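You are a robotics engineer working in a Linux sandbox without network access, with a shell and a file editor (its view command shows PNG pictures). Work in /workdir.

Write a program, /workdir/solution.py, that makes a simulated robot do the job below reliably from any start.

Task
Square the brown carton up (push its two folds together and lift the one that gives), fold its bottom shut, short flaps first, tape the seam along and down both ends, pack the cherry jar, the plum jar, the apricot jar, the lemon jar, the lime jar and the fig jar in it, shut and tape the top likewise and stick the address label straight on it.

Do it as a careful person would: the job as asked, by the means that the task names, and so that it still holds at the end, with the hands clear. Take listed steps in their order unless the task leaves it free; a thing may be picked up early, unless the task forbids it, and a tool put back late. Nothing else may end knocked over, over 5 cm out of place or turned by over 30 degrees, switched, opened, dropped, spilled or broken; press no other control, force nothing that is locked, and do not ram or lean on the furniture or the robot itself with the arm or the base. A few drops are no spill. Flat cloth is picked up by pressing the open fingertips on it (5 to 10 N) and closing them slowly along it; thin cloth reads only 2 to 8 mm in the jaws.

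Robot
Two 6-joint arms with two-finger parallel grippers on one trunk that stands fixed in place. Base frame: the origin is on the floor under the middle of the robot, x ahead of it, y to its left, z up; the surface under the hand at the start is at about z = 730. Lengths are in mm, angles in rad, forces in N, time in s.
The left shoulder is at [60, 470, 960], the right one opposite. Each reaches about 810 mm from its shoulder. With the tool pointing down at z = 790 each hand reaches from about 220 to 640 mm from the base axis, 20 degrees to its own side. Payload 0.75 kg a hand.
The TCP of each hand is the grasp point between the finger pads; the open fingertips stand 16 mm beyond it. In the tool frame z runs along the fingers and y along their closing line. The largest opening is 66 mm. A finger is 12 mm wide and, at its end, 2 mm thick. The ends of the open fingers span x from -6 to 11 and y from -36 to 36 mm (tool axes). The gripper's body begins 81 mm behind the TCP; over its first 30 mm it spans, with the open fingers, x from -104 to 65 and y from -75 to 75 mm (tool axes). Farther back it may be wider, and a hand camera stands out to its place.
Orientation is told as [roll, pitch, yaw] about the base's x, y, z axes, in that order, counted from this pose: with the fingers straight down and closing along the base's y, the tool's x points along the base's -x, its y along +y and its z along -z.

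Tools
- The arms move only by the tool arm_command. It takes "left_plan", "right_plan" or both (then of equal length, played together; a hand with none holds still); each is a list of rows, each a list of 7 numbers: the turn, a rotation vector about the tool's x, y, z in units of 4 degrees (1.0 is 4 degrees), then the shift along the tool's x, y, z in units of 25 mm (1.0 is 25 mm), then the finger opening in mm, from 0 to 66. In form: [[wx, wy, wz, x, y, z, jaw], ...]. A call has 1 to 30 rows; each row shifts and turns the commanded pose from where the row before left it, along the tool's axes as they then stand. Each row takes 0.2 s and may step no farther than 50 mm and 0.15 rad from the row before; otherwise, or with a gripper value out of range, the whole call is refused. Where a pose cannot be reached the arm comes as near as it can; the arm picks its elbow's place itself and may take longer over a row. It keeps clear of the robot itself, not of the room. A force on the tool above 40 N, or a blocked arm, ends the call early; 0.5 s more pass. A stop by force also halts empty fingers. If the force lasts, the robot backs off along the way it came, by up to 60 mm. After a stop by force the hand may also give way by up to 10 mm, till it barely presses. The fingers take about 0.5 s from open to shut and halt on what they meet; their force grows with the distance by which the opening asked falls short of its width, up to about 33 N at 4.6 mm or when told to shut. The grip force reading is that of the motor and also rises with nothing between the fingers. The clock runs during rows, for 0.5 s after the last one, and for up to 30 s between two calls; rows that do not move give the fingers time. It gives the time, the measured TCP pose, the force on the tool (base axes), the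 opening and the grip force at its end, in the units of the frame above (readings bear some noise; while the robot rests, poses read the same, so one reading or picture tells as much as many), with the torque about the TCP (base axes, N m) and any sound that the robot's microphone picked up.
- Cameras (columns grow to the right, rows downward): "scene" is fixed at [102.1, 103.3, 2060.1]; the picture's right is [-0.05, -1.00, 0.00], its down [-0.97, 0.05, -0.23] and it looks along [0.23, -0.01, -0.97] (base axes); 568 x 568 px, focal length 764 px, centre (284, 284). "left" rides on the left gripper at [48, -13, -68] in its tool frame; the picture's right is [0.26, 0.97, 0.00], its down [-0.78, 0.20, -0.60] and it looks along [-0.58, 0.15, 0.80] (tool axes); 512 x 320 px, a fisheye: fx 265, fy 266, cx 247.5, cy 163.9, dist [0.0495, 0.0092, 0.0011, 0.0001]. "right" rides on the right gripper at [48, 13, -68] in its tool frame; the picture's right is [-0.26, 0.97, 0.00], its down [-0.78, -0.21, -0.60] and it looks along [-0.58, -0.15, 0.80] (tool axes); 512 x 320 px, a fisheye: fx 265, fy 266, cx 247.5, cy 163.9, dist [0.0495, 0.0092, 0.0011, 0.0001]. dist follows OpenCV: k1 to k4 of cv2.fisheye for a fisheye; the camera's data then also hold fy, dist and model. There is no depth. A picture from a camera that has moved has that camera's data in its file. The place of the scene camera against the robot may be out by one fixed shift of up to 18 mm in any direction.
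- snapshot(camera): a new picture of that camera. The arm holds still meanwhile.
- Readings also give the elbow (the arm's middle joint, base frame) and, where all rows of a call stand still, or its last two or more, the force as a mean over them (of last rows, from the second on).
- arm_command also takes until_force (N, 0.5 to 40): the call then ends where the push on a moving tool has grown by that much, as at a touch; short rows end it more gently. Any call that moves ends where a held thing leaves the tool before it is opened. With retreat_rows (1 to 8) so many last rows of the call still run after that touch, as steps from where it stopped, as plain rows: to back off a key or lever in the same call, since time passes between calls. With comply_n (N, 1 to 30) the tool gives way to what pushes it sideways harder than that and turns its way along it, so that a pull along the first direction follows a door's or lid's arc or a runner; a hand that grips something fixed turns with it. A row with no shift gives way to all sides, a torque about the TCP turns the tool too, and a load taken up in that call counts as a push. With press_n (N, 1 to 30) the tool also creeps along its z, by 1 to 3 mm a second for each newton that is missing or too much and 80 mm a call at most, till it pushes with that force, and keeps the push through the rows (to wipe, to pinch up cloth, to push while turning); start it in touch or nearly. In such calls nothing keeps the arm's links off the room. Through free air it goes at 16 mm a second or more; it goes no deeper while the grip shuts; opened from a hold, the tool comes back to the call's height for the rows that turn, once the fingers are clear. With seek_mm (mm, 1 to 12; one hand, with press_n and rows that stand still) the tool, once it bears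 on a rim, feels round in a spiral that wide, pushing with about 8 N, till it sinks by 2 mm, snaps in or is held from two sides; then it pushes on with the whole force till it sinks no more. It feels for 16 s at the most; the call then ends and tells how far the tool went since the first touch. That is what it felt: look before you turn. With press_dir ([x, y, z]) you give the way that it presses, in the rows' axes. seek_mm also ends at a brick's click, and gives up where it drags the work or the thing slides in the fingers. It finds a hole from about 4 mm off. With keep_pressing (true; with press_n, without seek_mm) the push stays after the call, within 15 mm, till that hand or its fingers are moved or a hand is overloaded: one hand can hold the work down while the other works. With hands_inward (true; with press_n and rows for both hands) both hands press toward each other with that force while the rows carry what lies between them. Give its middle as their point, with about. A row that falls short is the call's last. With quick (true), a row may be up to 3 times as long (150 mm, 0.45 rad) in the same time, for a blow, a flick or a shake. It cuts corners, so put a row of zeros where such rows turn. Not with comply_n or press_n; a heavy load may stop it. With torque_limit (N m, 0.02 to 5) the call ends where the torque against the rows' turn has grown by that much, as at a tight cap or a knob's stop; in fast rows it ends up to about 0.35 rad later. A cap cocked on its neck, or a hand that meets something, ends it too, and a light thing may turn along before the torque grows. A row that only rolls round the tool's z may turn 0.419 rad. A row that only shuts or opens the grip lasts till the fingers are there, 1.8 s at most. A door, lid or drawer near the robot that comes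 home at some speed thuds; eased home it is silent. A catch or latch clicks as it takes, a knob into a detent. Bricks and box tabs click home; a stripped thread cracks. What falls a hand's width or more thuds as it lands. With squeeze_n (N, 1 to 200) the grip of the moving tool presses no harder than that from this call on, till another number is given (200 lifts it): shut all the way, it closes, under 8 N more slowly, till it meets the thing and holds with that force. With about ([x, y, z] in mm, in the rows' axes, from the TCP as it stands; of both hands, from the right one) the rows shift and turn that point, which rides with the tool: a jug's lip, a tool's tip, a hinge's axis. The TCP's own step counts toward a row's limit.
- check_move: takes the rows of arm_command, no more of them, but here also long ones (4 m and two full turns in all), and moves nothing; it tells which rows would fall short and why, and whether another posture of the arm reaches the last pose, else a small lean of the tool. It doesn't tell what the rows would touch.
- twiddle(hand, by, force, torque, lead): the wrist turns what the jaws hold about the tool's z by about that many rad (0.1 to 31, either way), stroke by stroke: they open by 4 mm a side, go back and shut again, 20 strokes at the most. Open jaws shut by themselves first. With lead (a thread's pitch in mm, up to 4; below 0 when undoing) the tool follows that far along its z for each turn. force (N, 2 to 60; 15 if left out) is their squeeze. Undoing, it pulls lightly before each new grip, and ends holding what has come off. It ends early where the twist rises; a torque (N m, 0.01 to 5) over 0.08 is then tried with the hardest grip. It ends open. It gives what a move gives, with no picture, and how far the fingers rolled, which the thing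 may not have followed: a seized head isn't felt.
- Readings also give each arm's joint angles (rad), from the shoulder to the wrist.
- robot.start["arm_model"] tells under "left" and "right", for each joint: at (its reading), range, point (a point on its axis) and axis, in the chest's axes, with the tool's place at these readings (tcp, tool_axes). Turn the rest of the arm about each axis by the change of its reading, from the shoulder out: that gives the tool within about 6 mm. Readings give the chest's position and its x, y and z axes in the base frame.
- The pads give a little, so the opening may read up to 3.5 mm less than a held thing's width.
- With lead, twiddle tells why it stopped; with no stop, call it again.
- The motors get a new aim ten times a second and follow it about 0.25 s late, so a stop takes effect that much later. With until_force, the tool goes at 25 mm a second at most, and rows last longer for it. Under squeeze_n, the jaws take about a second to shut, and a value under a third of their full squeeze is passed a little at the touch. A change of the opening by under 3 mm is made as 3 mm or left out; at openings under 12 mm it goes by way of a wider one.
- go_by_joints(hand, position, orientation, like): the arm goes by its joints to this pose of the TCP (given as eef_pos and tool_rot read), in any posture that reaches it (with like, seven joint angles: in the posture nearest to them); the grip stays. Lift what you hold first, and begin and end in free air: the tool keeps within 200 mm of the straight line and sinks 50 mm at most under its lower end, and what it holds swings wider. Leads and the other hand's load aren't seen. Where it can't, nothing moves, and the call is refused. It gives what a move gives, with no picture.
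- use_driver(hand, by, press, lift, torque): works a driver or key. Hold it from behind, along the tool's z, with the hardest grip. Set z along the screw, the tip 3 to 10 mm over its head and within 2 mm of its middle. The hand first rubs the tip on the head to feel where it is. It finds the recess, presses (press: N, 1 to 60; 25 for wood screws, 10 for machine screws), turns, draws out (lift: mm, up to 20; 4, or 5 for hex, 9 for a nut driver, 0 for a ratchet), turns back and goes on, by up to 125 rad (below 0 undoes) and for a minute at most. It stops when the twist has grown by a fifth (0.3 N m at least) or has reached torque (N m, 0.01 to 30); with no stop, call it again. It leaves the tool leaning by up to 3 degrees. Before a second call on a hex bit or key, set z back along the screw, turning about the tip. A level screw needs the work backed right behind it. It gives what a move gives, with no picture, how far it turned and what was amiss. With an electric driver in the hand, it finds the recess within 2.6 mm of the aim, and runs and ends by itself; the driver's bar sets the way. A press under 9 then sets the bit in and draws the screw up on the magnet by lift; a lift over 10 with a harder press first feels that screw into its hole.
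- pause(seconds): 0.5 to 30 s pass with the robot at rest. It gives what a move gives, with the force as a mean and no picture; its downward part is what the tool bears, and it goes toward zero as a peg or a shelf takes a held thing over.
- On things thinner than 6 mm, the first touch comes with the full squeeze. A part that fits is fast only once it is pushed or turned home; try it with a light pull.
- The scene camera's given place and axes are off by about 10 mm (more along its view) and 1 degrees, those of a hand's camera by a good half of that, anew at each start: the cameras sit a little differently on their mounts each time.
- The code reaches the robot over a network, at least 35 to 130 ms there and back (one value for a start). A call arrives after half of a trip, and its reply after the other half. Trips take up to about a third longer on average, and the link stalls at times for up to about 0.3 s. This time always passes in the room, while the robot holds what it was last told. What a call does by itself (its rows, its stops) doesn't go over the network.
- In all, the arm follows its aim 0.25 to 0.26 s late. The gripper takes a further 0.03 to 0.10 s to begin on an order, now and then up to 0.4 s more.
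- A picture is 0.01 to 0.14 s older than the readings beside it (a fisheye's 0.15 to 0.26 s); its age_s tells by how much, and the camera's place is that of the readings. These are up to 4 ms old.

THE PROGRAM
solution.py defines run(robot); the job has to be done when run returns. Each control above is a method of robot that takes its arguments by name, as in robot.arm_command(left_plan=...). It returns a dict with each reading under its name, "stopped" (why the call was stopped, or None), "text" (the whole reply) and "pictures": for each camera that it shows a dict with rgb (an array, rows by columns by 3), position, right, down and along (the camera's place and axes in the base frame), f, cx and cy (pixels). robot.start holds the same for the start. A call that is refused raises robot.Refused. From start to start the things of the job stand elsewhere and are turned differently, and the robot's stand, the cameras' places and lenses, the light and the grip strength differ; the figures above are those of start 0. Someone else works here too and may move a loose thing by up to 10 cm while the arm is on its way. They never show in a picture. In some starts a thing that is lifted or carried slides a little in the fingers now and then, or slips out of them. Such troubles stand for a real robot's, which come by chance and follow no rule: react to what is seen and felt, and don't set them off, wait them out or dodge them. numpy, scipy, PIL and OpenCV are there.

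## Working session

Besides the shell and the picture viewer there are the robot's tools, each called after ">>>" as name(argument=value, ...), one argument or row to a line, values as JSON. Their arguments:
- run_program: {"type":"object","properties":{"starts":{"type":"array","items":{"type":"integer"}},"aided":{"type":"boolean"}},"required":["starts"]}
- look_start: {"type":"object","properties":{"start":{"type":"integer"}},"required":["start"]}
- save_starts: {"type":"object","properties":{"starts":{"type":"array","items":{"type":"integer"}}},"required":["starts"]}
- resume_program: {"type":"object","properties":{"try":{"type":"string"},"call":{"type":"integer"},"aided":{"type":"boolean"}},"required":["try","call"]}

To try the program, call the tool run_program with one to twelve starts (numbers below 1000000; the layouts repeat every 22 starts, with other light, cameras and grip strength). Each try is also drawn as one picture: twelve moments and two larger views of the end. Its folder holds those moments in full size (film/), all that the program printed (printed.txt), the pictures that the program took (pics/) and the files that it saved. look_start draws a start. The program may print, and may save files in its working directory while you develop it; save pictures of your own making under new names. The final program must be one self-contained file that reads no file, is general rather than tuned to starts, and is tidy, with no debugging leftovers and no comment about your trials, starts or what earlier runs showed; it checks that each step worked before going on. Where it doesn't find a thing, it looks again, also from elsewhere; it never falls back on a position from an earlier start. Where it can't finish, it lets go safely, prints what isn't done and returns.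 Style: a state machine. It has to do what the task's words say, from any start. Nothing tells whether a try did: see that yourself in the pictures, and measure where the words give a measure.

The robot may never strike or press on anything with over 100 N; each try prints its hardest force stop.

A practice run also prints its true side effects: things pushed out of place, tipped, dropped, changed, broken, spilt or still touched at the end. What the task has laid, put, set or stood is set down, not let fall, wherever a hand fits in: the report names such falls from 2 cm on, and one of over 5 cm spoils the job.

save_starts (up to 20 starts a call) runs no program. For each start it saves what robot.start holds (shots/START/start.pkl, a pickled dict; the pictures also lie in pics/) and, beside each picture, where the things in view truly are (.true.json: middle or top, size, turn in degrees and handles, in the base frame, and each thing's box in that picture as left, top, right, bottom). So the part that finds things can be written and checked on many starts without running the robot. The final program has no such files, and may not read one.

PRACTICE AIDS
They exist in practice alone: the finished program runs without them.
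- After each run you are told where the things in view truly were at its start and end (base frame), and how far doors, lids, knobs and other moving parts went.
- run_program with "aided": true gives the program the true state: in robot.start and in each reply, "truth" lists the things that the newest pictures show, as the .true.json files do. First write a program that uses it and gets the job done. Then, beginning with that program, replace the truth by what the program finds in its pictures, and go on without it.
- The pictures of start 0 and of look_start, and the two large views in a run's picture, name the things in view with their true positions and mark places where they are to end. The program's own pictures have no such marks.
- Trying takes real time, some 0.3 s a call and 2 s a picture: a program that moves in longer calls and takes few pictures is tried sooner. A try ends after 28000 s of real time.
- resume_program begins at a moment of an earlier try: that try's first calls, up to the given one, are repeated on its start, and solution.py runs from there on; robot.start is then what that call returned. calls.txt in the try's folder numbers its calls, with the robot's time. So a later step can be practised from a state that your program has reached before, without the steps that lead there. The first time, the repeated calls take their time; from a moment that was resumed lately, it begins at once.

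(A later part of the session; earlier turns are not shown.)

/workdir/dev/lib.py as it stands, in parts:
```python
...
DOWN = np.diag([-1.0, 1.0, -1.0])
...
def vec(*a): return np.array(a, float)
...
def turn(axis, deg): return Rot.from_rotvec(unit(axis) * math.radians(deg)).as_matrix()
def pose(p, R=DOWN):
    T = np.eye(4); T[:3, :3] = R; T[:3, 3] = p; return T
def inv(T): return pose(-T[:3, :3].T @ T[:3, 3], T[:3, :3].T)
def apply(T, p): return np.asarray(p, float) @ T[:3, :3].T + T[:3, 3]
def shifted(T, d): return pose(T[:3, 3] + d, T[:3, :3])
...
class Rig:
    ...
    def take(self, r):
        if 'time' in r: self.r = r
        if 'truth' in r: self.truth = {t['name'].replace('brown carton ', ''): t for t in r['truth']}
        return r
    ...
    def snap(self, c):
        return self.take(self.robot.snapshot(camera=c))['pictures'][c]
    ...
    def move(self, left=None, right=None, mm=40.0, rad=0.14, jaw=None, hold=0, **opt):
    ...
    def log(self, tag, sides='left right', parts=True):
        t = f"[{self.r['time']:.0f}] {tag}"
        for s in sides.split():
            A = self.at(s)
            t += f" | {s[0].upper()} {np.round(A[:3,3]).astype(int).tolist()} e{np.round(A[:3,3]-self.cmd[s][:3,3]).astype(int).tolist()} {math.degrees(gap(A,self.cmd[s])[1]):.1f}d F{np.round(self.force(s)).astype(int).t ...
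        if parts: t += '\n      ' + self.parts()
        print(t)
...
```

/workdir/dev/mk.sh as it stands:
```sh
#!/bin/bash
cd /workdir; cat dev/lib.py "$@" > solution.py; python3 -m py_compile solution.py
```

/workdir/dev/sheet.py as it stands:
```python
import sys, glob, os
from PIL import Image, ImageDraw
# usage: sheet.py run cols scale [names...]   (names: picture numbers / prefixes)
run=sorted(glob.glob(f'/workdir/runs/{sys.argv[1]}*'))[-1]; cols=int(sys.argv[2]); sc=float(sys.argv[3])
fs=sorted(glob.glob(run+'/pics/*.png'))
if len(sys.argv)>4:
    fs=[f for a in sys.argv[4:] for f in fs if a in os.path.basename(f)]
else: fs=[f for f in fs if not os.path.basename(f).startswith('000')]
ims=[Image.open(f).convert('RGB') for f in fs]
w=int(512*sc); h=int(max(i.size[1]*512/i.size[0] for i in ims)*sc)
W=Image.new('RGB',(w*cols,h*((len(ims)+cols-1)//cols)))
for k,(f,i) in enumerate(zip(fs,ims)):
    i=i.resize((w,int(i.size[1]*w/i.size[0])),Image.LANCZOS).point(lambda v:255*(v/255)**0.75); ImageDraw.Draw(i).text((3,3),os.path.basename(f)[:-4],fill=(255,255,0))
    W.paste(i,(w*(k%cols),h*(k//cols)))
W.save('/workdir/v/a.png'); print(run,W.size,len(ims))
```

View /workdir/v/a.png

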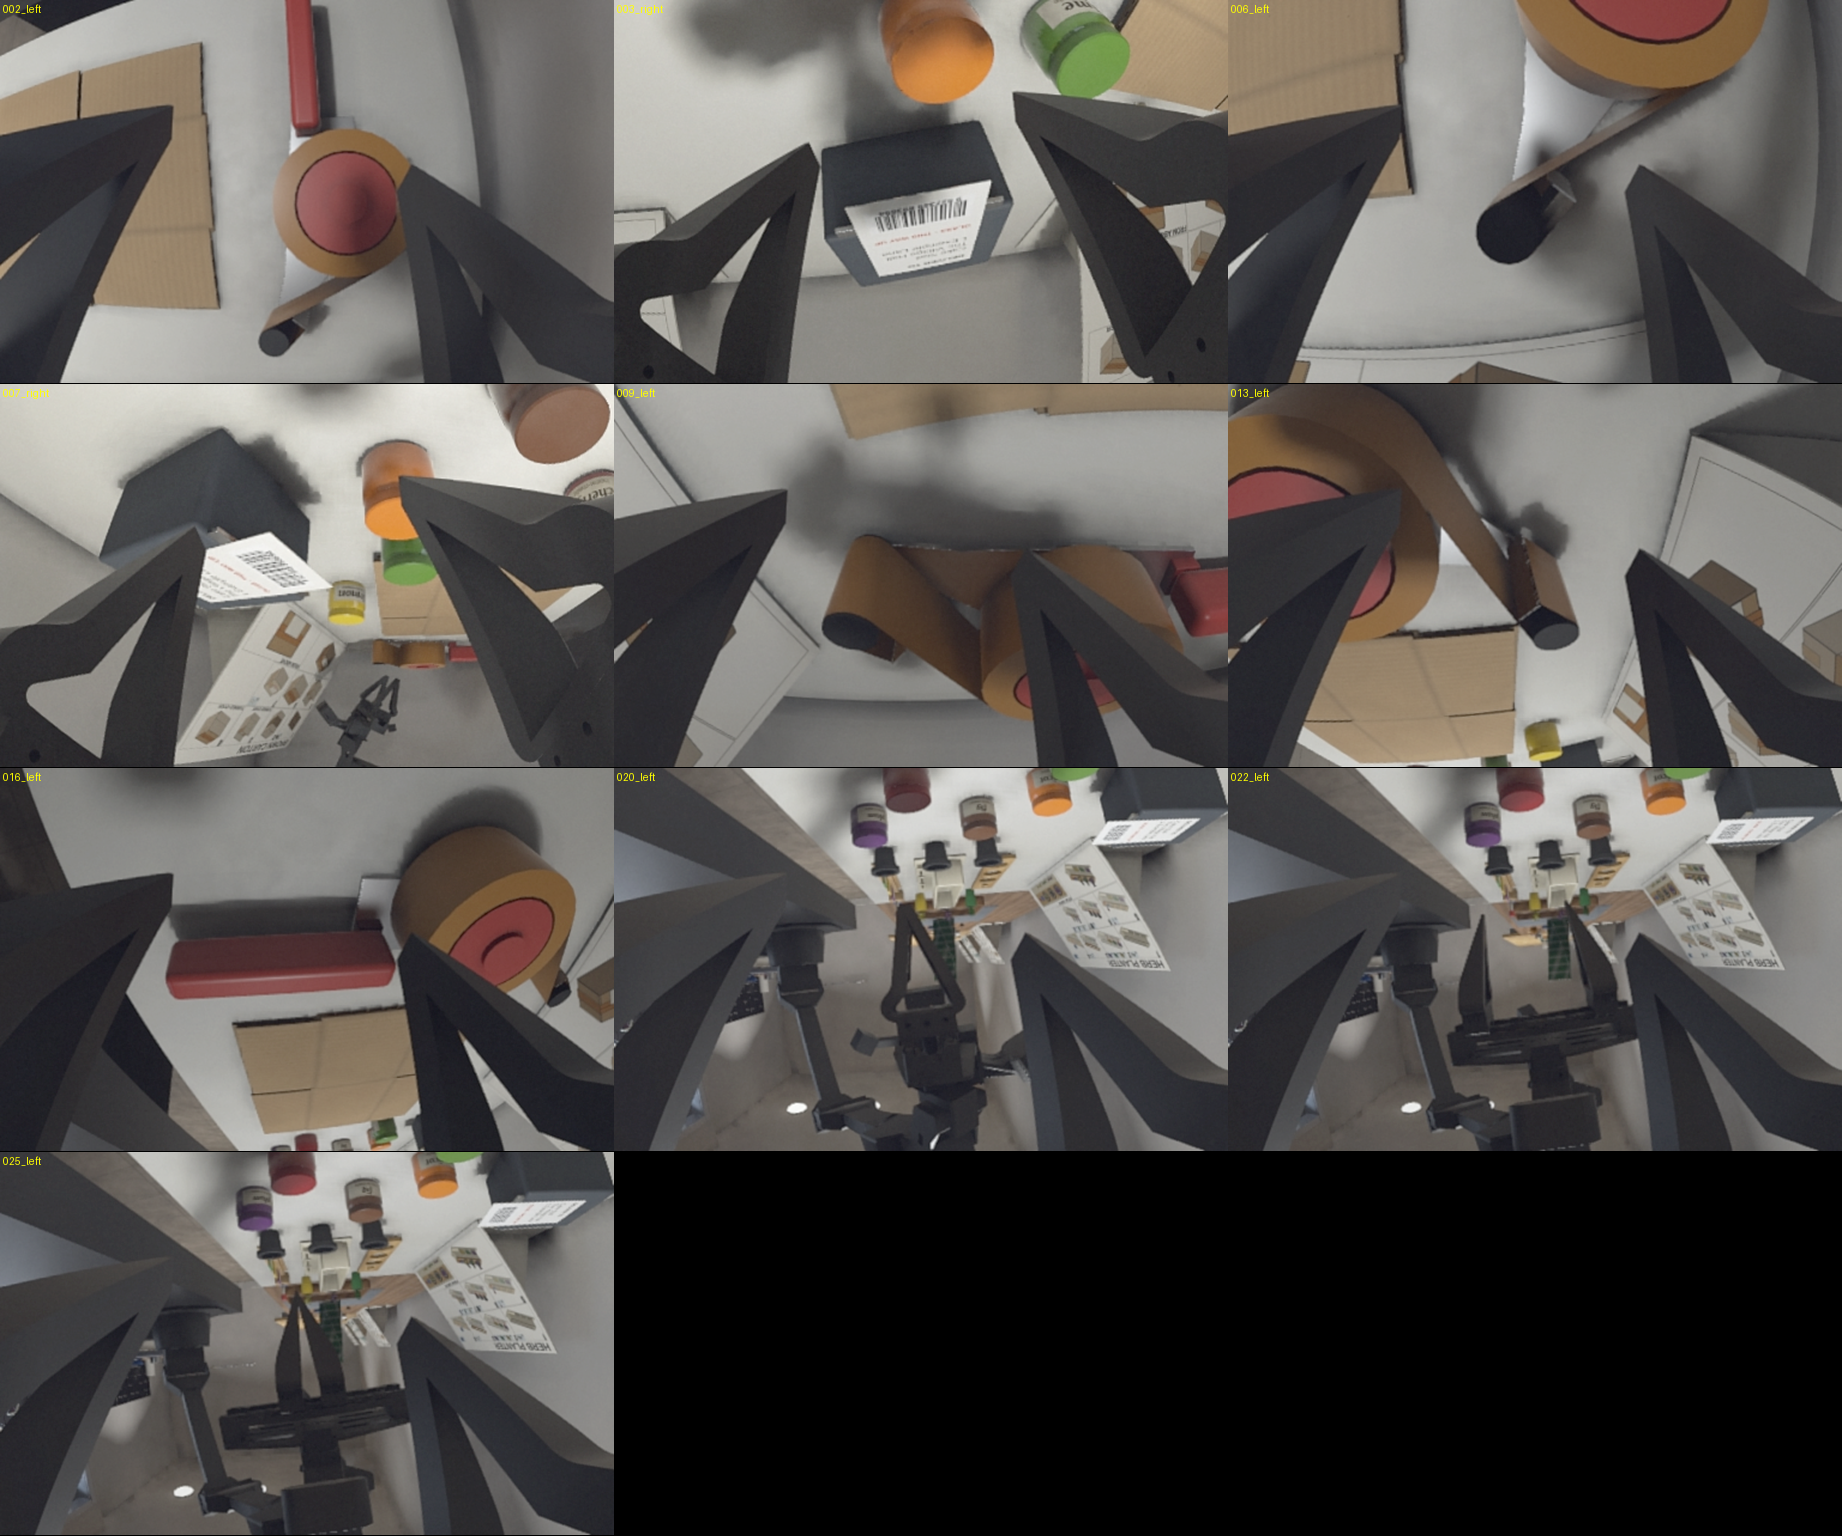

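```bash
cd /workdir; python3 -c "
from PIL import Image
d='runs/006_start0/pics/'
W=Image.new('RGB',(1500,1000))
for k,(f,b) in enumerate([('006_left',(190,110,320,240)),('013_left',(190,100,320,230)),('009_left',(160,115,290,245)),('002_left',(195,195,315,315)),('020_left',(180,100,360,280)),('022_left',(170,90,350,270))]):
    W.paste(Image.open(d+f+'.png').crop(b).resize((500,500),Image.BICUBIC).point(lambda v:255*(v/255)**0.55),(500*(k%3),500*(k//3)))
W.save('v/a.png')"
```

```text
(no output)
```

View /workdir/v/a.png

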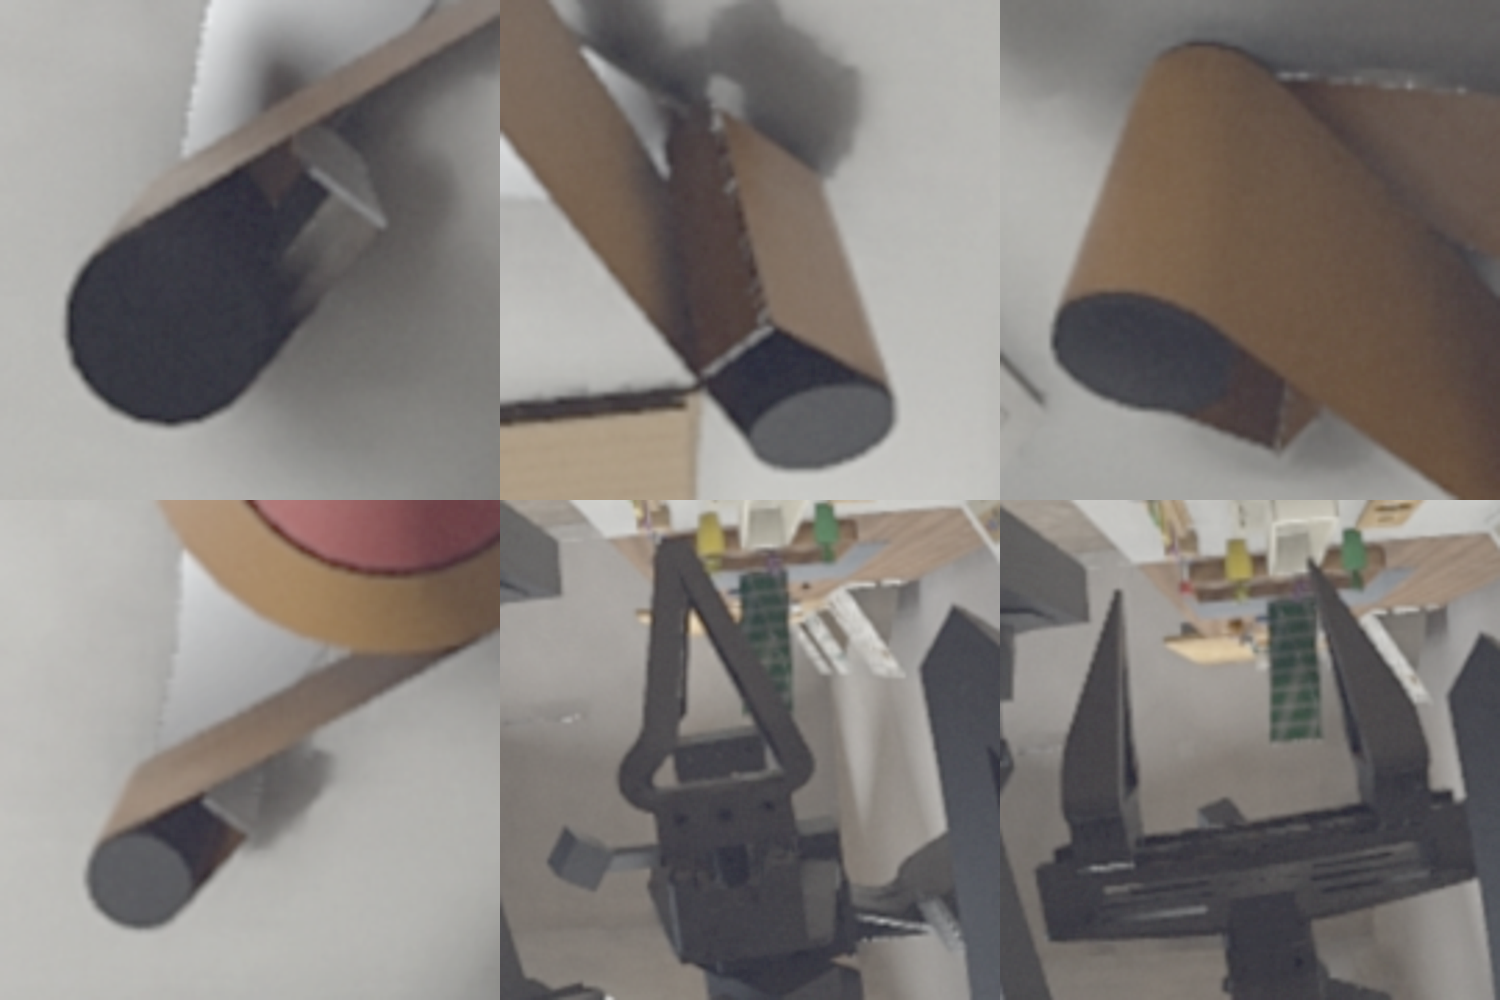

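```bash
cd /workdir; cat >> dev/lib.py <<'EOF'
def tip(p, R, out=16.0): return pose(np.asarray(p, float) - out * R[:, 2], R)
EOF
cat > dev/e2.py <<'EOF'
def run(robot):
    g = Rig(robot)
    RL = turn(X, -10) @ DOWN; RR = turn(X, 35) @ DOWN
    g.move(left=tip([406, 378, 800], RL), right=tip([406, -18, 800], RR), jaw=0)
    for z in (745, 735, 730, 725):
        g.move(left=tip([406, 378, z], RL), right=tip([406, -18, z], RR), mm=15, hold=2); g.log(f'z{z}', parts=False)
    g.snap('scene'); g.snap('left'); g.snap('right')
    for d in (10, 15, 20):
        g.move(left=tip([406, 378 - d, 729], RL), right=tip([406, -18 + d, 729], RR), mm=5, hold=2); g.log(f'in{d}')
    def at(th, s):
        t = math.radians(th)
        return tip([406, 358 - s, 729], RL), tip([406, 150 - s - 146 * math.cos(t), 729 + 146 * math.sin(t)], RR)
    for th in (8, 16, 25, 35, 45, 55):
        L, R = at(th, 0)
        g.move(left=L, right=R, mm=8, hold=2); g.log(f'th{th}')
    g.snap('scene'); g.snap('right')
    g.move(right=shifted(g.cmd['right'], vec(0, -90, 0)), mm=10, hold=2); g.log('released')
    g.snap('scene')
    g.take(robot.pause(seconds=3)); g.log('later')
EOF
dev/mk.sh dev/e2.py
```

```text
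(no output)
```

>>> run_program(
  starts=[0],
  aided=true,
)

```text
start 0: the program ran to its end; ended at 29 s after 22 calls; force stops 0; side effects: pc carton back is still touched; pc carton does not stay where it was left; picture: runs/007_start0/film.png
truly, at the start (base frame, mm): cherry jar middle [352.0, -91.0, 753.0], turned 42.0 degrees; brown carton inside top [357.0, 255.0, 808.0], turned -90.0 degrees; plum jar middle [296.0, -181.0, 753.0], turned 144.0 degrees; apricot jar middle [512.0, -121.0, 753.0], turned -179.0 degrees; lemon jar middle [577.0, 97.0, 753.0], turned -28.0 degrees; lime jar middle [504.0, -38.0, 753.0], turned -81.0 degrees; fig jar middle [438.0, -191.0, 753.0], turned 176.0 degrees; address label middle [624.0, -114.0, 805.0], turned -76.0 degrees; brown carton back wall middle [406.0, 105.0, 741.0], turned to 178.0 degrees (shut 90.0, open 0.0); brown carton back bottom flap middle [312.0, 105.0, 741.0], turned to 0.0 degrees (shut 90.0, open 0.0); brown carton right wall middle [406.0, 75.0, 734.0], turned to 2.0 degrees (shut 90.0, open 0.0); brown carton right bottom flap middle [316.0, 75.0, 734.0], turned to -0.0 degrees (shut 90.0, open 0.0); brown carton back top flap middle [500.0, 105.0, 741.0], turned to 0.0 degrees (shut 90.0, open 0.0); brown carton left wall middle [407.0, 285.0, 738.0], turned to 2.0 degrees (shut 90.0, open 0.0); brown carton front bottom flap middle [313.0, 255.0, 732.0], turned to 0.0 degrees (shut 90.0, open 0.0); brown carton left bottom flap middle [317.0, 285.0, 738.0], turned to 0.0 degrees (shut 90.0, open 0.0)
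truly, at the end (base frame, mm): brown carton middle [406.0, 203.0, 743.0], turned -92.0 degrees; cherry jar middle [352.0, -91.0, 753.0], turned 42.0 degrees; brown carton inside top [357.0, 214.0, 819.0], turned -92.0 degrees; plum jar middle [296.0, -181.0, 753.0], turned 144.0 degrees; apricot jar middle [512.0, -121.0, 753.0], turned -179.0 degrees; lemon jar middle [577.0, 97.0, 753.0], turned -28.0 degrees; lime jar middle [504.0, -38.0, 753.0], turned -81.0 degrees; fig jar middle [438.0, -191.0, 753.0], turned 176.0 degrees; address label middle [624.0, -114.0, 805.0], turned -76.0 degrees; brown carton right wall middle [400.0, 37.0, 797.0], turned to 28.7 degrees (shut 90.0, open 0.0); brown carton left wall middle [408.0, 248.0, 778.0], turned to 28.7 degrees (shut 90.0, open 0.0); brown carton back wall middle [401.0, 81.0, 832.0], turned to 151.3 degrees (shut 90.0, open 0.0); red tape gun middle [409.0, 472.0, 759.0], turned -2.0 degrees; brown carton right top flap middle [490.0, 33.0, 797.0], turned to -0.0 degrees (shut 90.0, open 0.0); brown carton right bottom flap middle [310.0, 40.0, 797.0], turned to -0.0 degrees (shut 90.0, open 0.0); brown carton back top flap middle [495.0, 77.0, 832.0], turned to 0.0 degrees (shut 90.0, open 0.0)
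truly, parts that move: brown carton back wall turns from 90 (shut) to 0 (open) degrees: 178 at the start, 124 to 178 on the way, 151.3 at the end; brown carton back bottom flap turns from 90 (shut) to 0 (open) degrees: 0 at the start, 0 to 0 on the way, 0 at the end; brown carton right wall turns from 90 (shut) to 0 (open) degrees: 2 at the start, 2 to 56 on the way, 28.7 at the end; brown carton right bottom flap turns from 90 (shut) to 0 (open) degrees: -0 at the start, -0 to -0 on the way, -0 at the end; brown carton back top flap turns from 90 (shut) to 0 (open) degrees: 0 at the start, 0 to 0 on the way, 0 at the end; brown carton left wall turns from 90 (shut) to 0 (open) degrees: 2 at the start, 2 to 56 on the way, 28.7 at the end; brown carton front bottom flap turns from 90 (shut) to 0 (open) degrees: 0 at the start, 0 to 0 on the way, 0 at the end; brown carton left bottom flap turns from 90 (shut) to 0 (open) degrees: 0 at the start, 0 to 0 on the way, 0 at the end
[407, -18, 745] e[1, 0, 3] 0.4d F[-5, -5, 3] g0
      carton[407, 255, 732]y-90t0 gun[409, 472, 759]y-2t0 inside[357, 255, 808]y-90t k=178 l=2 lb=0 lt=0 r=2 rb=-0
[11] in15 | L [405, 363, 747] e[-1, -2, 2] 0.7d F[-4, 1, 2] g0 | R [406, -12, 745] e[0, 0, 3] 0.3d F[-4, -5, 2] g0
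      carton[407, 254, 732]y-90t0 gun[409, 472, 759]y-2t0 inside[357, 255, 809]y-90t k=178 l=2 lb=0 lt=0 r=2 rb=-0
[12] in20 | L [407, 362, 748] e[1, 1, 3] 0.6d F[-5, 6, 3] g0 | R [409, -10, 745] e[3, -3, 2] 0.5d F[-6, -10, 4] g0
      carton[408, 253, 732]y-90t0 gun[409, 472, 759]y-2t0 inside[359, 253, 809]y-90t k=178 l=2 lb=0 lt=0 r=2 rb=-0
[14] th8 | L [407, 360, 748] e[1, -1, 3] 0.5d F[-3, 4, 2] g0 | R [405, -12, 744] e[-1, -8, -19] 1.8d F[0, -2, -3] g0
      carton[408, 251, 732]y-91t0 gun[409, 472, 759]y-2t0 inside[358, 252, 809]y-91t k=178 l=2 lb=0 lt=0 r=2 rb=-0
[15] th16 | L [407, 360, 748] e[1, -1, 3] 0.6d F[-3, 5, 3] g0 | R [404, -11, 757] e[-2, -12, -25] 2.6d F[-1, -6, -4] g0
      carton[407, 251, 736]y-92t2 gun[409, 472, 759]y-2t0 inside[358, 255, 812]y-92t k=178 l=2 lb=0 lt=0 r=2 rb=-0
[17] th25 | L [408, 362, 748] e[2, 1, 3] 0.5d F[-2, 8, 4] g0 | R [409, -8, 776] e[3, -16, -27] 3.0d F[-1, -10, -3] g0
      carton[409, 253, 741]y-91t5 gun[409, 472, 759]y-2t0 inside[359, 261, 818]y-91t k=178 l=2 lb=0 lt=0 r=2 rb=-0
[19] th35 | L [409, 366, 748] e[3, 5, 3] 0.7d F[-3, 12, 5] g0 | R [418, -1, 798] e[12, -23, -28] 3.4d F[0, -16, -2] g0
      carton[412, 257, 747]y-90t9 gun[409, 472, 759]y-2t0 inside[362, 269, 823]y-90t k=178 l=2 lb=0 lt=0 r=2 rb=-0
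[21] th45 | L [410, 367, 748] e[4, 7, 3] 0.8d F[-1, 12, 3] g0 | R [416, 23, 826] e[10, -14, -20] 2.3d F[0, -11, 0] g0
      carton[411, 257, 732]y-90t0 gun[409, 472, 759]y-2t0 inside[362, 257, 808]y-90t k=144 l=36 lb=0 lt=0 r=36 rb=-0
[22] th55 | L [408, 361, 748] e[2, 1, 3] 0.5d F[-2, 4, 1] g0 | R [412, 52, 862] e[6, -5, 0] 0.7d F[-5, -9, 1] g0
      carton[409, 250, 732]y-91t0 gun[409, 472, 759]y-2t0 inside[359, 250, 809]y-91t k=124 l=56 lb=0 lt=0 r=56 rb=-0
[26] released | L [408, 358, 748] e[2, -3, 3] 0.7d F[-2, 1, 2] g0 | R [402, -32, 846] e[-4, 1, -16] 1.8d F[6, 6, -3] g0
      carton[406, 204, 743]y-92t6 gun[409, 472, 759]y-2t0 inside[357, 214, 819]y-92t k=151 kt=0 l=29 lb=0 r=29 rb=-0 rt=-0
[29] later | L [408, 357, 748] e[2, -3, 3] 0.7d F[-2, 1, 1] g0 | R [402, -33, 846] e[-4, 0, -15] 1.7d F[4, 5, -3] g0
      carton[406, 203, 743]y-92t6 gun[409, 472, 759]y-2t0 inside[357, 214, 819]y-92t k=151 kt=0 l=29 r=29 rb=-0 rt=-0
```

```bash
cd /workdir; head -12 runs/007_start0/printed.txt | cut -c1-200; python3 dev/sheet.py 0 3 1.0
```

```text
[4] z745 | L [410, 378, 768] e[4, -3, 7] 1.0d F[2, -1, 3] g0 | R [403, -27, 761] e[-3, 0, 2] 0.2d F[-4, -4, 2] g0
[5] z735 | L [409, 378, 757] e[3, -3, 6] 0.9d F[0, 0, 3] g0 | R [404, -27, 750] e[-2, 0, 2] 0.2d F[-4, -4, 3] g0
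[6] z730 | L [409, 378, 752] e[3, -3, 6] 0.8d F[-1, 0, 3] g0 | R [404, -27, 746] e[-2, 0, 3] 0.2d F[-4, -3, 3] g0
[8] z725 | L [409, 378, 747] e[3, -3, 6] 0.8d F[0, 0, 2] g0 | R [403, -27, 741] e[-3, 0, 3] 0.3d F[-4, -4, 3] g0
[10] in10 | L [406, 368, 747] e[0, -2, 2] 0.7d F[-3, 0, 1] g0 | R [407, -18, 745] e[1, 0, 3] 0.4d F[-5, -5, 3] g0
      carton[407, 255, 732]y-90t0 gun[409, 472, 759]y-2t0 inside[357, 255, 808]y-90t k=178 l=2 lb=0 lt=0 r=2 rb=-0
[11] in15 | L [405, 363, 747] e[-1, -2, 2] 0.7d F[-4, 1, 2] g0 | R [406, -12, 745] e[0, 0, 3] 0.3d F[-4, -5, 2] g0
      carton[407, 254, 732]y-90t0 gun[409, 472, 759]y-2t0 inside[357, 255, 809]y-90t k=178 l=2 lb=0 lt=0 r=2 rb=-0
[12] in20 | L [407, 362, 748] e[1, 1, 3] 0.6d F[-5, 6, 3] g0 | R [409, -10, 745] e[3, -3, 2] 0.5d F[-6, -10, 4] g0
      carton[408, 253, 732]y-90t0 gun[409, 472, 759]y-2t0 inside[359, 253, 809]y-90t k=178 l=2 lb=0 lt=0 r=2 rb=-0
[14] th8 | L [407, 360, 748] e[1, -1, 3] 0.5d F[-3, 4, 2] g0 | R [405, -12, 744] e[-1, -8, -19] 1.8d F[0, -2, -3] g0
      carton[408, 251, 732]y-91t0 gun[409, 472, 759]y-2t0 inside[358, 252, 809]y-91t k=178 l=2 lb=0 lt=0 r=2 rb=-0
/workdir/runs/007_start0 (1536, 1024) 6
```

View /workdir/v/a.png

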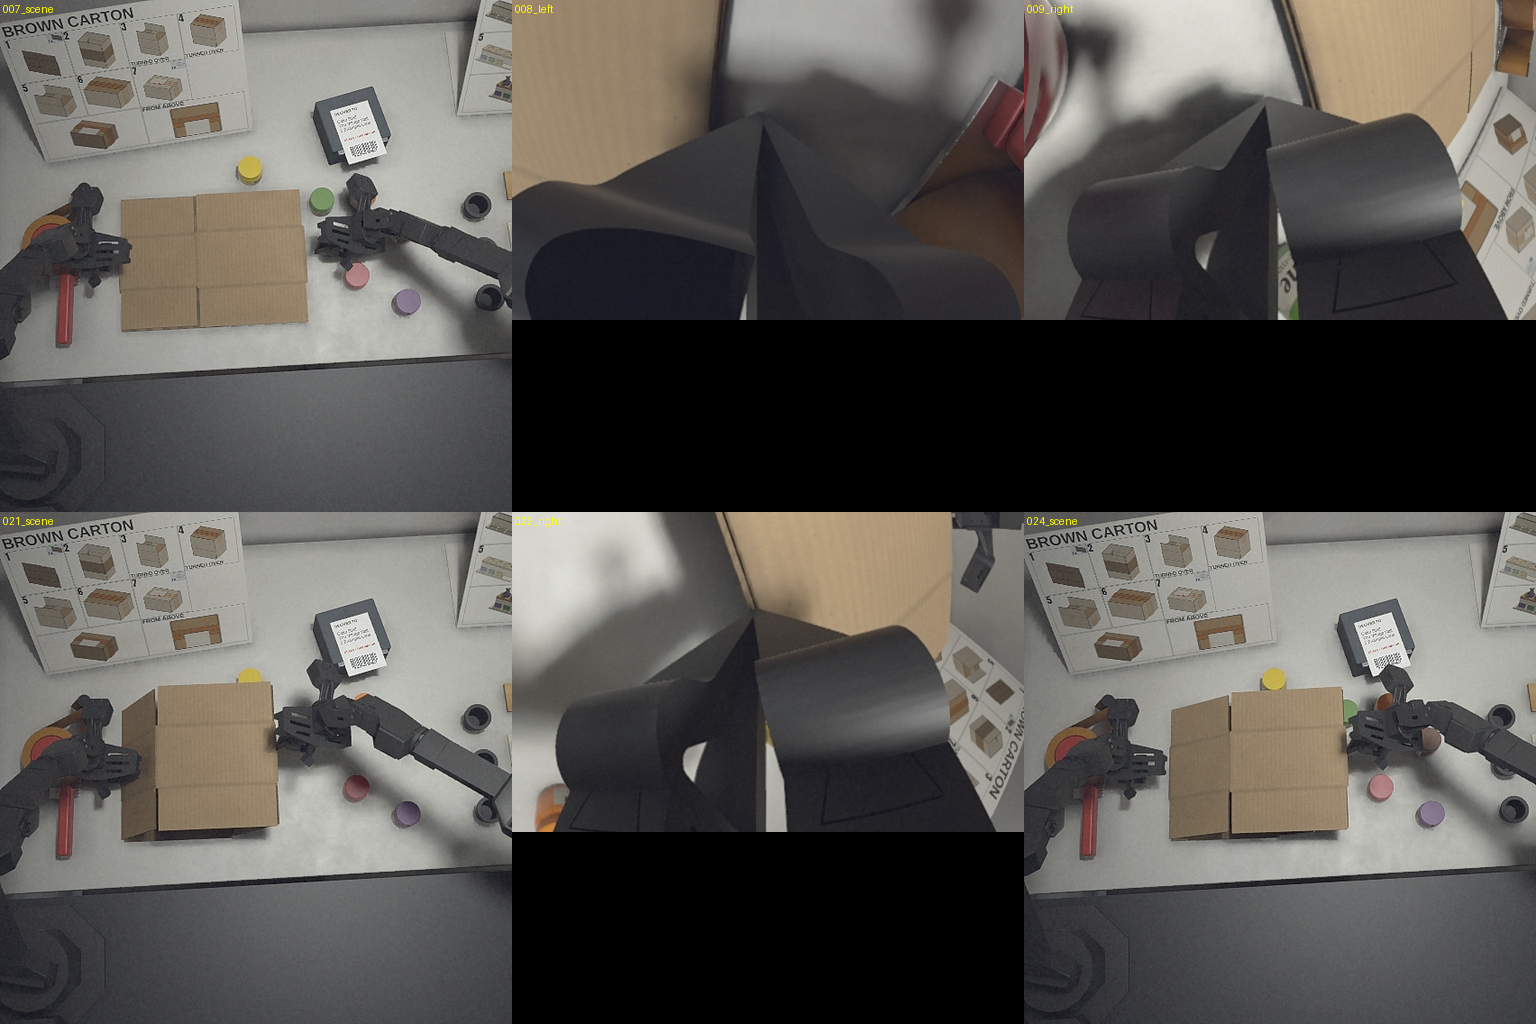

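```bash
cd /workdir; cat >> dev/lib.py <<'EOF'
class Picture:
    def __init__(self, d):
        self.rgb = np.asarray(d['rgb']); self.fish = d.get('model') == 'fisheye'
        self.T = pose(d['position'], Rot.from_matrix(np.column_stack([d['right'], d['down'], d['along']])).as_matrix())
        self.f = vec(d['f'], d.get('fy', d['f'])); self.c = vec(d['cx'], d['cy']); self.k = np.asarray(d.get('dist', [0] * 4), float)
    def bend(self, th):
        t2 = th * th; k = self.k
        return th * (1 + t2 * (k[0] + t2 * (k[1] + t2 * (k[2] + t2 * k[3]))))
    def project(self, P, T=None):
        T = self.T if T is None else T
        q = (np.asarray(P, float) - T[:3, 3]) @ T[:3, :3]
        if not self.fish: return self.c + self.f * q[..., :2] / np.maximum(q[..., 2:], 1e-6)
        r = np.maximum(np.hypot(q[..., 0], q[..., 1]), 1e-9)
        return self.c + self.f * q[..., :2] * (self.bend(np.arctan2(r, q[..., 2])) / r)[..., None]
    def ray(self, uv):
        m = (np.asarray(uv, float) - self.c) / self.f
        if not self.fish: d = np.concatenate([m, np.ones(m.shape[:-1] + (1,))], -1)
        else:
            r = np.maximum(np.hypot(m[..., 0], m[..., 1]), 1e-9); th = r.copy()
            for _ in range(8): th = th * r / self.bend(th)
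            d = np.concatenate([m * (np.sin(th) / r)[..., None], np.cos(th)[..., None]], -1)
        return (d / np.linalg.norm(d, axis=-1, keepdims=True)) @ self.T[:3, :3].T
    def on_level(self, uv, z):
        d = self.ray(uv); o = self.T[:3, 3]
        return o + d * ((z - o[2]) / d[..., 2])[..., None]
    def sample(self, P):
        uv = self.project(P).astype(np.float32)
        return cv2.remap(self.rgb, uv[..., 0], uv[..., 1], cv2.INTER_LINEAR)
EOF
cat > dev/tools.py <<'EOF'
import sys, json, glob, os
sys.path.insert(0, '/workdir/dev')
from lib import *
from PIL import Image, ImageDraw
def load(run, name):
    d = sorted(glob.glob(f'/workdir/runs/{run}*'))[-1] if not run.startswith('s') else f'/workdir/shots/{run[1:]}'
    f = sorted(glob.glob(f'{d}/pics/*{name}*.png'))[0]
    j = json.load(open(f[:-4] + '.json')); j['rgb'] = np.array(Image.open(f).convert('RGB'))
    return Picture(j)
def plan(p, x0, x1, y0, y1, z, s=3, grid=20, F=np.eye(4)):
    xs = np.arange(x0, x1, 1 / s); ys = np.arange(y1, y0, -1 / s)
    P = np.stack([*np.meshgrid(xs, ys), np.full((len(ys), len(xs)), z)], -1)
    im = Image.fromarray(p.sample(apply(F, P))).point(lambda v: 255 * (v / 255) ** 0.65); d = ImageDraw.Draw(im)
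    for x in range(int(np.ceil(x0 / grid) * grid), x1, grid):
        for y in range(int(np.ceil(y0 / grid) * grid), y1, grid):
            d.ellipse([(x - x0) * s - 1, (y1 - y) * s - 1, (x - x0) * s + 1, (y1 - y) * s + 1], fill=(0, 255, 255))
        d.text(((x - x0) * s - 8, 0), str(x), fill=(0, 0, 255))
    for y in range(int(np.ceil(y0 / grid) * grid), y1, grid): d.text((0, (y1 - y) * s - 5), str(y), fill=(0, 0, 255))
    return im
def tile(ims, cols, name='a'):
    ims = [Image.fromarray(i) if isinstance(i, np.ndarray) else i for i in ims]
    w = max(i.size[0] for i in ims); h = max(i.size[1] for i in ims)
    W = Image.new('RGB', (w * cols, h * ((len(ims) + cols - 1) // cols)))
    for k, i in enumerate(ims): W.paste(i, (w * (k % cols), h * (k // cols)))
    W.save(f'/workdir/v/{name}.png')
EOF
cd dev; python3 -c "
from tools import *
a=load('006','002_left'); b=load('006','006_left'); c=load('003','010_scene'); d=load('s1','scene')
tile([plan(a,240,590,390,560,786),plan(b,470,590,390,500,786,s=4.6,grid=10),plan(d,230,580,400,570,780),plan(a,240,590,390,560,732)],2)"
```

```text
(no output)
```

View /workdir/v/a.png

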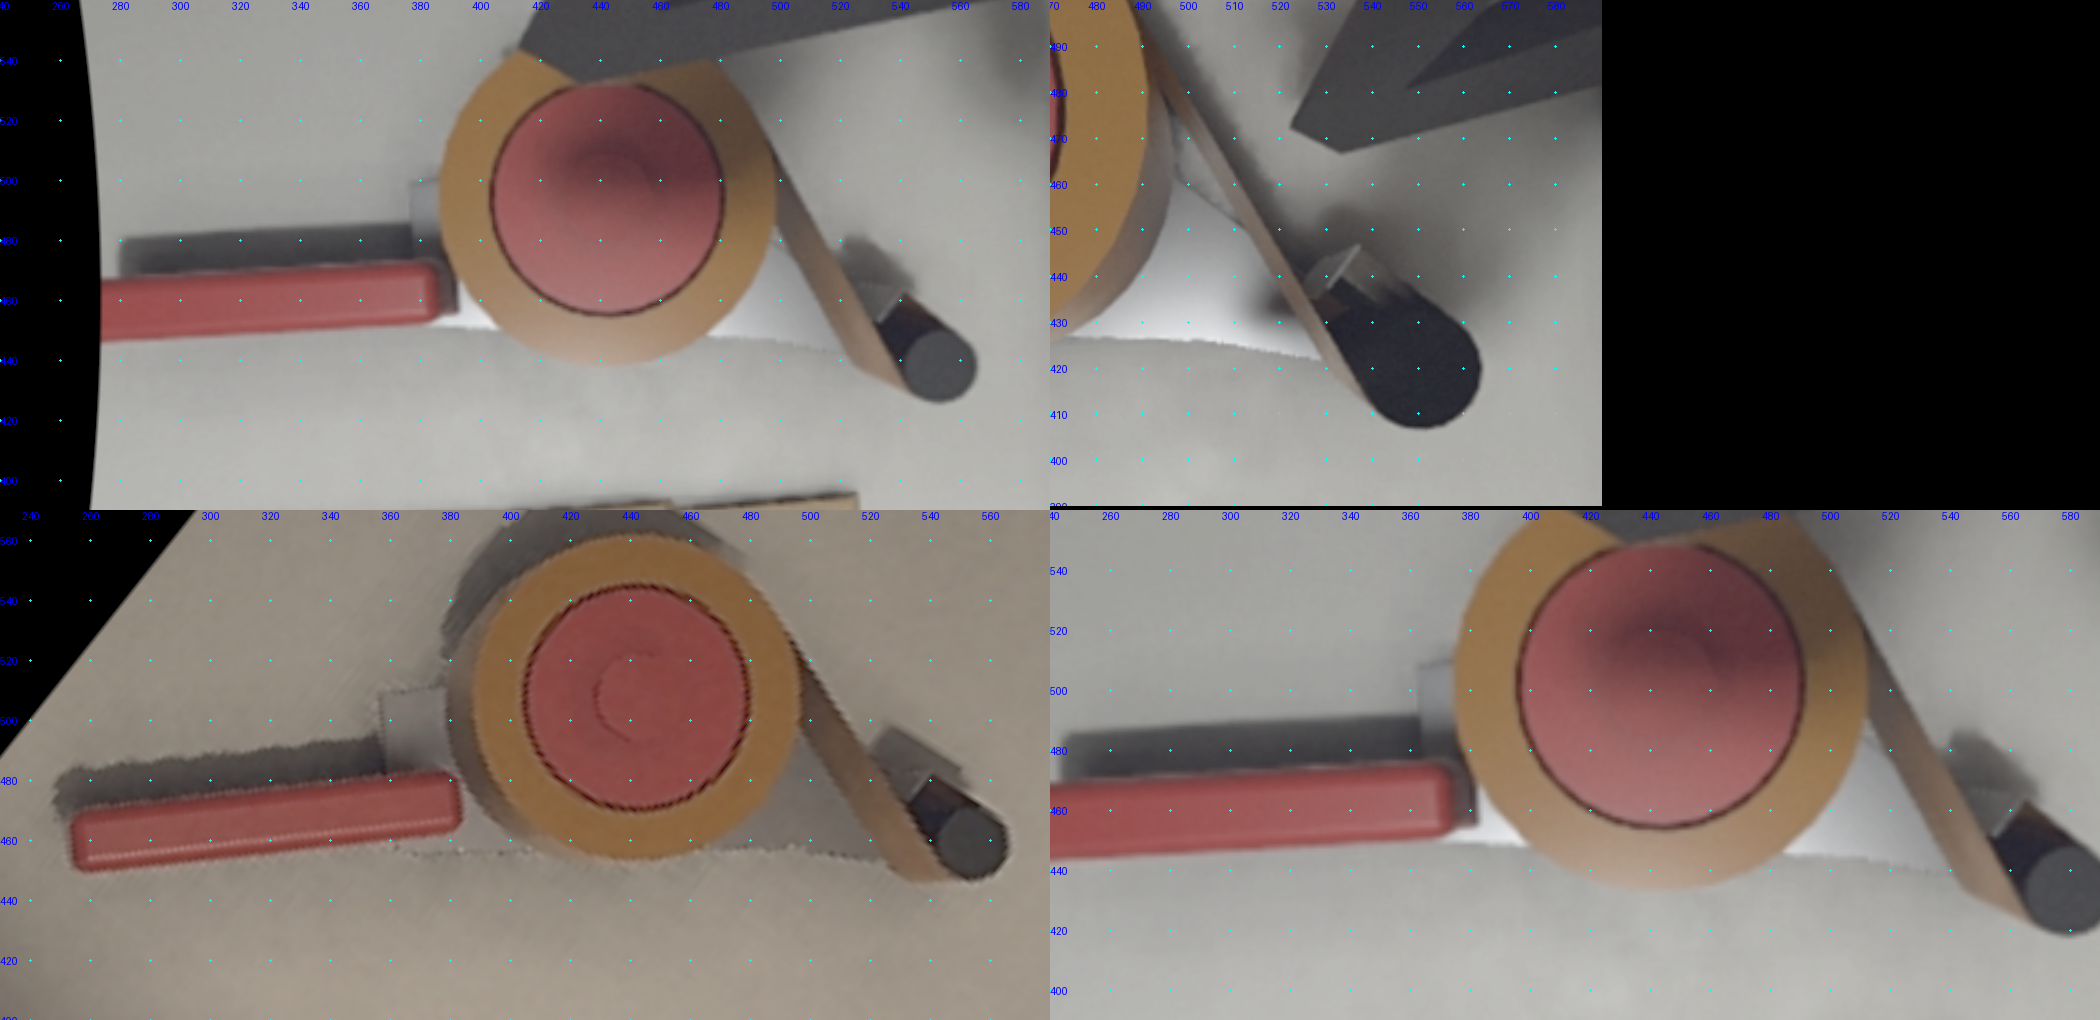

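```bash
cd /workdir; cat > dev/e3.py <<'EOF'
def gunlog(g, tag):
    g.log(tag, 'left', parts=False)
    t = g.truth.get('red tape gun')
    if t:
        A = inv(g.at('left'))
        print('      gun', t['centre'], t['yaw'], t['tilt'], t['size'], t['foot_top_z'], 'in tool: c', np.round(apply(A, t['centre'])), 'h', np.round(apply(A, t['handles'][0])), 'M', g.r['left_moment'], g.r['left_finger_force'])
def upright(h):
    h = math.radians(h); x = vec(0, math.cos(h), math.sin(h))
    return np.column_stack([x, np.cross(X, x), X])
def run(robot):
    g = Rig(robot)
    R = turn(Z, -2) @ DOWN
    g.move(left=pose([358, 456, 860], R), right=pose([300, -250, 950]), hold=1); g.snap('left'); gunlog(g, 'over')
    g.move(left=pose([358, 456, 750], R), mm=25, hold=1, jaw=50); gunlog(g, 'down')
    g.move(left=g.cmd['left'], jaw=0, hold=4); gunlog(g, 'grip'); g.snap('left')
    g.move(left=pose([358, 456, 880], R), mm=15, hold=2); gunlog(g, 'up'); g.snap('left')
    g.take(robot.pause(seconds=2)); gunlog(g, 'wait')
    g.move(left=pose([400, 200, 1020], upright(60)), mm=25, rad=0.1, hold=2); gunlog(g, 'upright'); g.snap('left'); g.snap('scene'); print(g.q('left'))
    g.take(robot.pause(seconds=2)); gunlog(g, 'wait')
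EOF
dev/mk.sh dev/e3.py
```

```text
(no output)
```

>>> run_program(
  starts=[0],
  aided=true,
)

```text
start 0: the program ran to its end; ended at 22 s after 12 calls; force stops 0; side effects: pc gun is still touched; picture: runs/008_start0/film.png
truly, at the start (base frame, mm): cherry jar middle [352.0, -91.0, 753.0], turned 42.0 degrees; brown carton inside top [357.0, 255.0, 808.0], turned -90.0 degrees; plum jar middle [296.0, -181.0, 753.0], turned 144.0 degrees; apricot jar middle [512.0, -121.0, 753.0], turned -179.0 degrees; lemon jar middle [577.0, 97.0, 753.0], turned -28.0 degrees; lime jar middle [504.0, -38.0, 753.0], turned -81.0 degrees; fig jar middle [438.0, -191.0, 753.0], turned 176.0 degrees; address label middle [624.0, -114.0, 805.0], turned -76.0 degrees; brown carton back wall middle [406.0, 105.0, 741.0], turned to 178.0 degrees (shut 90.0, open 0.0); brown carton back bottom flap middle [312.0, 105.0, 741.0], turned to 0.0 degrees (shut 90.0, open 0.0); brown carton right wall middle [406.0, 75.0, 734.0], turned to 2.0 degrees (shut 90.0, open 0.0); brown carton right bottom flap middle [316.0, 75.0, 734.0], turned to -0.0 degrees (shut 90.0, open 0.0); brown carton back top flap middle [500.0, 105.0, 741.0], turned to 0.0 degrees (shut 90.0, open 0.0); brown carton left wall middle [407.0, 285.0, 738.0], turned to 2.0 degrees (shut 90.0, open 0.0); brown carton front bottom flap middle [313.0, 255.0, 732.0], turned to 0.0 degrees (shut 90.0, open 0.0); brown carton left bottom flap middle [317.0, 285.0, 738.0], turned to 0.0 degrees (shut 90.0, open 0.0)
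truly, at the end (base frame, mm): cherry jar middle [352.0, -91.0, 753.0], turned 42.0 degrees; plum jar middle [296.0, -181.0, 753.0], turned 144.0 degrees; apricot jar middle [512.0, -121.0, 753.0], turned -179.0 degrees; lemon jar middle [577.0, 97.0, 753.0], turned -28.0 degrees; lime jar middle [504.0, -38.0, 753.0], turned -81.0 degrees; fig jar middle [438.0, -191.0, 753.0], turned 176.0 degrees; address label middle [624.0, -114.0, 805.0], turned -76.0 degrees; red tape gun middle [417.0, 170.0, 973.0], turned -43.0 degrees; growing cup middle [295.0, -335.0, 752.0], turned -90.0 degrees; growing cup middle [385.0, -335.0, 752.0], turned -90.0 degrees; chives name plate middle [280.0, -435.0, 754.0], turned -90.0 degrees; growing cup middle [475.0, -335.0, 752.0], turned -90.0 degrees; brown carton left wall middle [407.0, 285.0, 738.0], turned to 2.0 degrees (shut 90.0, open 0.0); brown carton back wall middle [406.0, 105.0, 741.0], turned to 178.0 degrees (shut 90.0, open 0.0); brown carton left bottom flap middle [317.0, 285.0, 738.0], turned to 0.0 degrees (shut 90.0, open 0.0); brown carton front bottom flap middle [313.0, 255.0, 732.0], turned to 0.0 degrees (shut 90.0, open 0.0)
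truly, parts that move: brown carton back wall turns from 90 (shut) to 0 (open) degrees: 178 at the start, 178 to 178 on the way, 178 at the end; brown carton back bottom flap turns from 90 (shut) to 0 (open) degrees: 0 at the start, 0 to 0 on the way, 0 at the end; brown carton right wall turns from 90 (shut) to 0 (open) degrees: 2 at the start, 2 to 2 on the way, 2 at the end; brown carton right bottom flap turns from 90 (shut) to 0 (open) degrees: -0 at the start, -0 to -0 on the way, -0 at the end; brown carton back top flap turns from 90 (shut) to 0 (open) degrees: 0 at the start, 0 to 0 on the way, 0 at the end; brown carton left wall turns from 90 (shut) to 0 (open) degrees: 2 at the start, 2 to 2 on the way, 2 at the end; brown carton front bottom flap turns from 90 (shut) to 0 (open) degrees: 0 at the start, 0 to 0 on the way, 0 at the end; brown carton left bottom flap turns from 90 (shut) to 0 (open) degrees: 0 at the start, 0 to 0 on the way, 0 at the end
[2] over | L [357, 453, 859] e[-1, -3, -1] 1.2d F[7, 0, -2] g66
      gun [409.0, 472.0, 759.0] -2.0 0 [307.0, 125.0, 58.0] [730.0, 788.0] in tool: c [-53.  22.  99.] h [ 41.   3. 100.] M [0.05, 0.15, -0.01] 0.0
[4] down | L [364, 454, 755] e[6, -2, 5] 1.2d F[1, -1, 2] g50
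      gun [409.0, 472.0, 759.0] -2.0 0 [307.0, 125.0, 58.0] [730.0, 788.0] in tool: c [-45.  20.  -3.] h [49.  2. -5.] M [0.05, 0.11, -0.02] 0.1
[6] grip | L [363, 453, 755] e[5, -3, 5] 1.2d F[0, 1, 4] g23
      gun [408.0, 470.0, 759.0] -1.0 0 [307.0, 125.0, 58.0] [730.0, 788.0] in tool: c [-44.  18.  -3.] h [48.  0. -5.] M [0.14, -0.04, 0.11] 32.9
[9] up | L [351, 454, 868] e[-7, -2, -12] 2.3d F[0, -1, -9] g22
      gun [399.0, 464.0, 852.0] -9.0 23 [307.0, 125.0, 58.0] [764.0, 940.0] in tool: c [-48.  12.  14.] h [ 40.   5. -18.] M [-0.09, 0.14, 0.07] 32.8
[12] wait | L [352, 454, 869] e[-6, -2, -11] 2.2d F[1, 0, -9] g22
      gun [400.0, 464.0, 853.0] -9.0 23 [307.0, 125.0, 58.0] [765.0, 940.0] in tool: c [-48.  12.  14.] h [ 41.   5. -19.] M [-0.07, 0.17, -0.02] 33.1
[19] upright | L [401, 200, 1012] e[1, 0, -8] 1.5d F[1, -5, -6] g22
      gun [417.0, 170.0, 973.0] -43.0 109 [307.0, 125.0, 58.0] [807.0, 1140.0] in tool: c [-48.   8.  16.] h [ 41.   3. -18.] M [0.15, 0.02, 0.18] 32.9
[ 1.091  0.185  2.262 -1.941  1.264 -0.14 ]
[22] wait | L [401, 200, 1011] e[1, 0, -9] 1.5d F[1, -4, -7] g22
      gun [417.0, 170.0, 973.0] -43.0 108 [307.0, 125.0, 58.0] [807.0, 1139.0] in tool: c [-48.   8.  16.] h [ 41.   2. -17.] M [0.11, 0.04, 0.15] 32.6
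```

```bash
cd /workdir; python3 dev/sheet.py 0 3 1.0
```

```text
/workdir/runs/008_start0 (1536, 1024) 5
```

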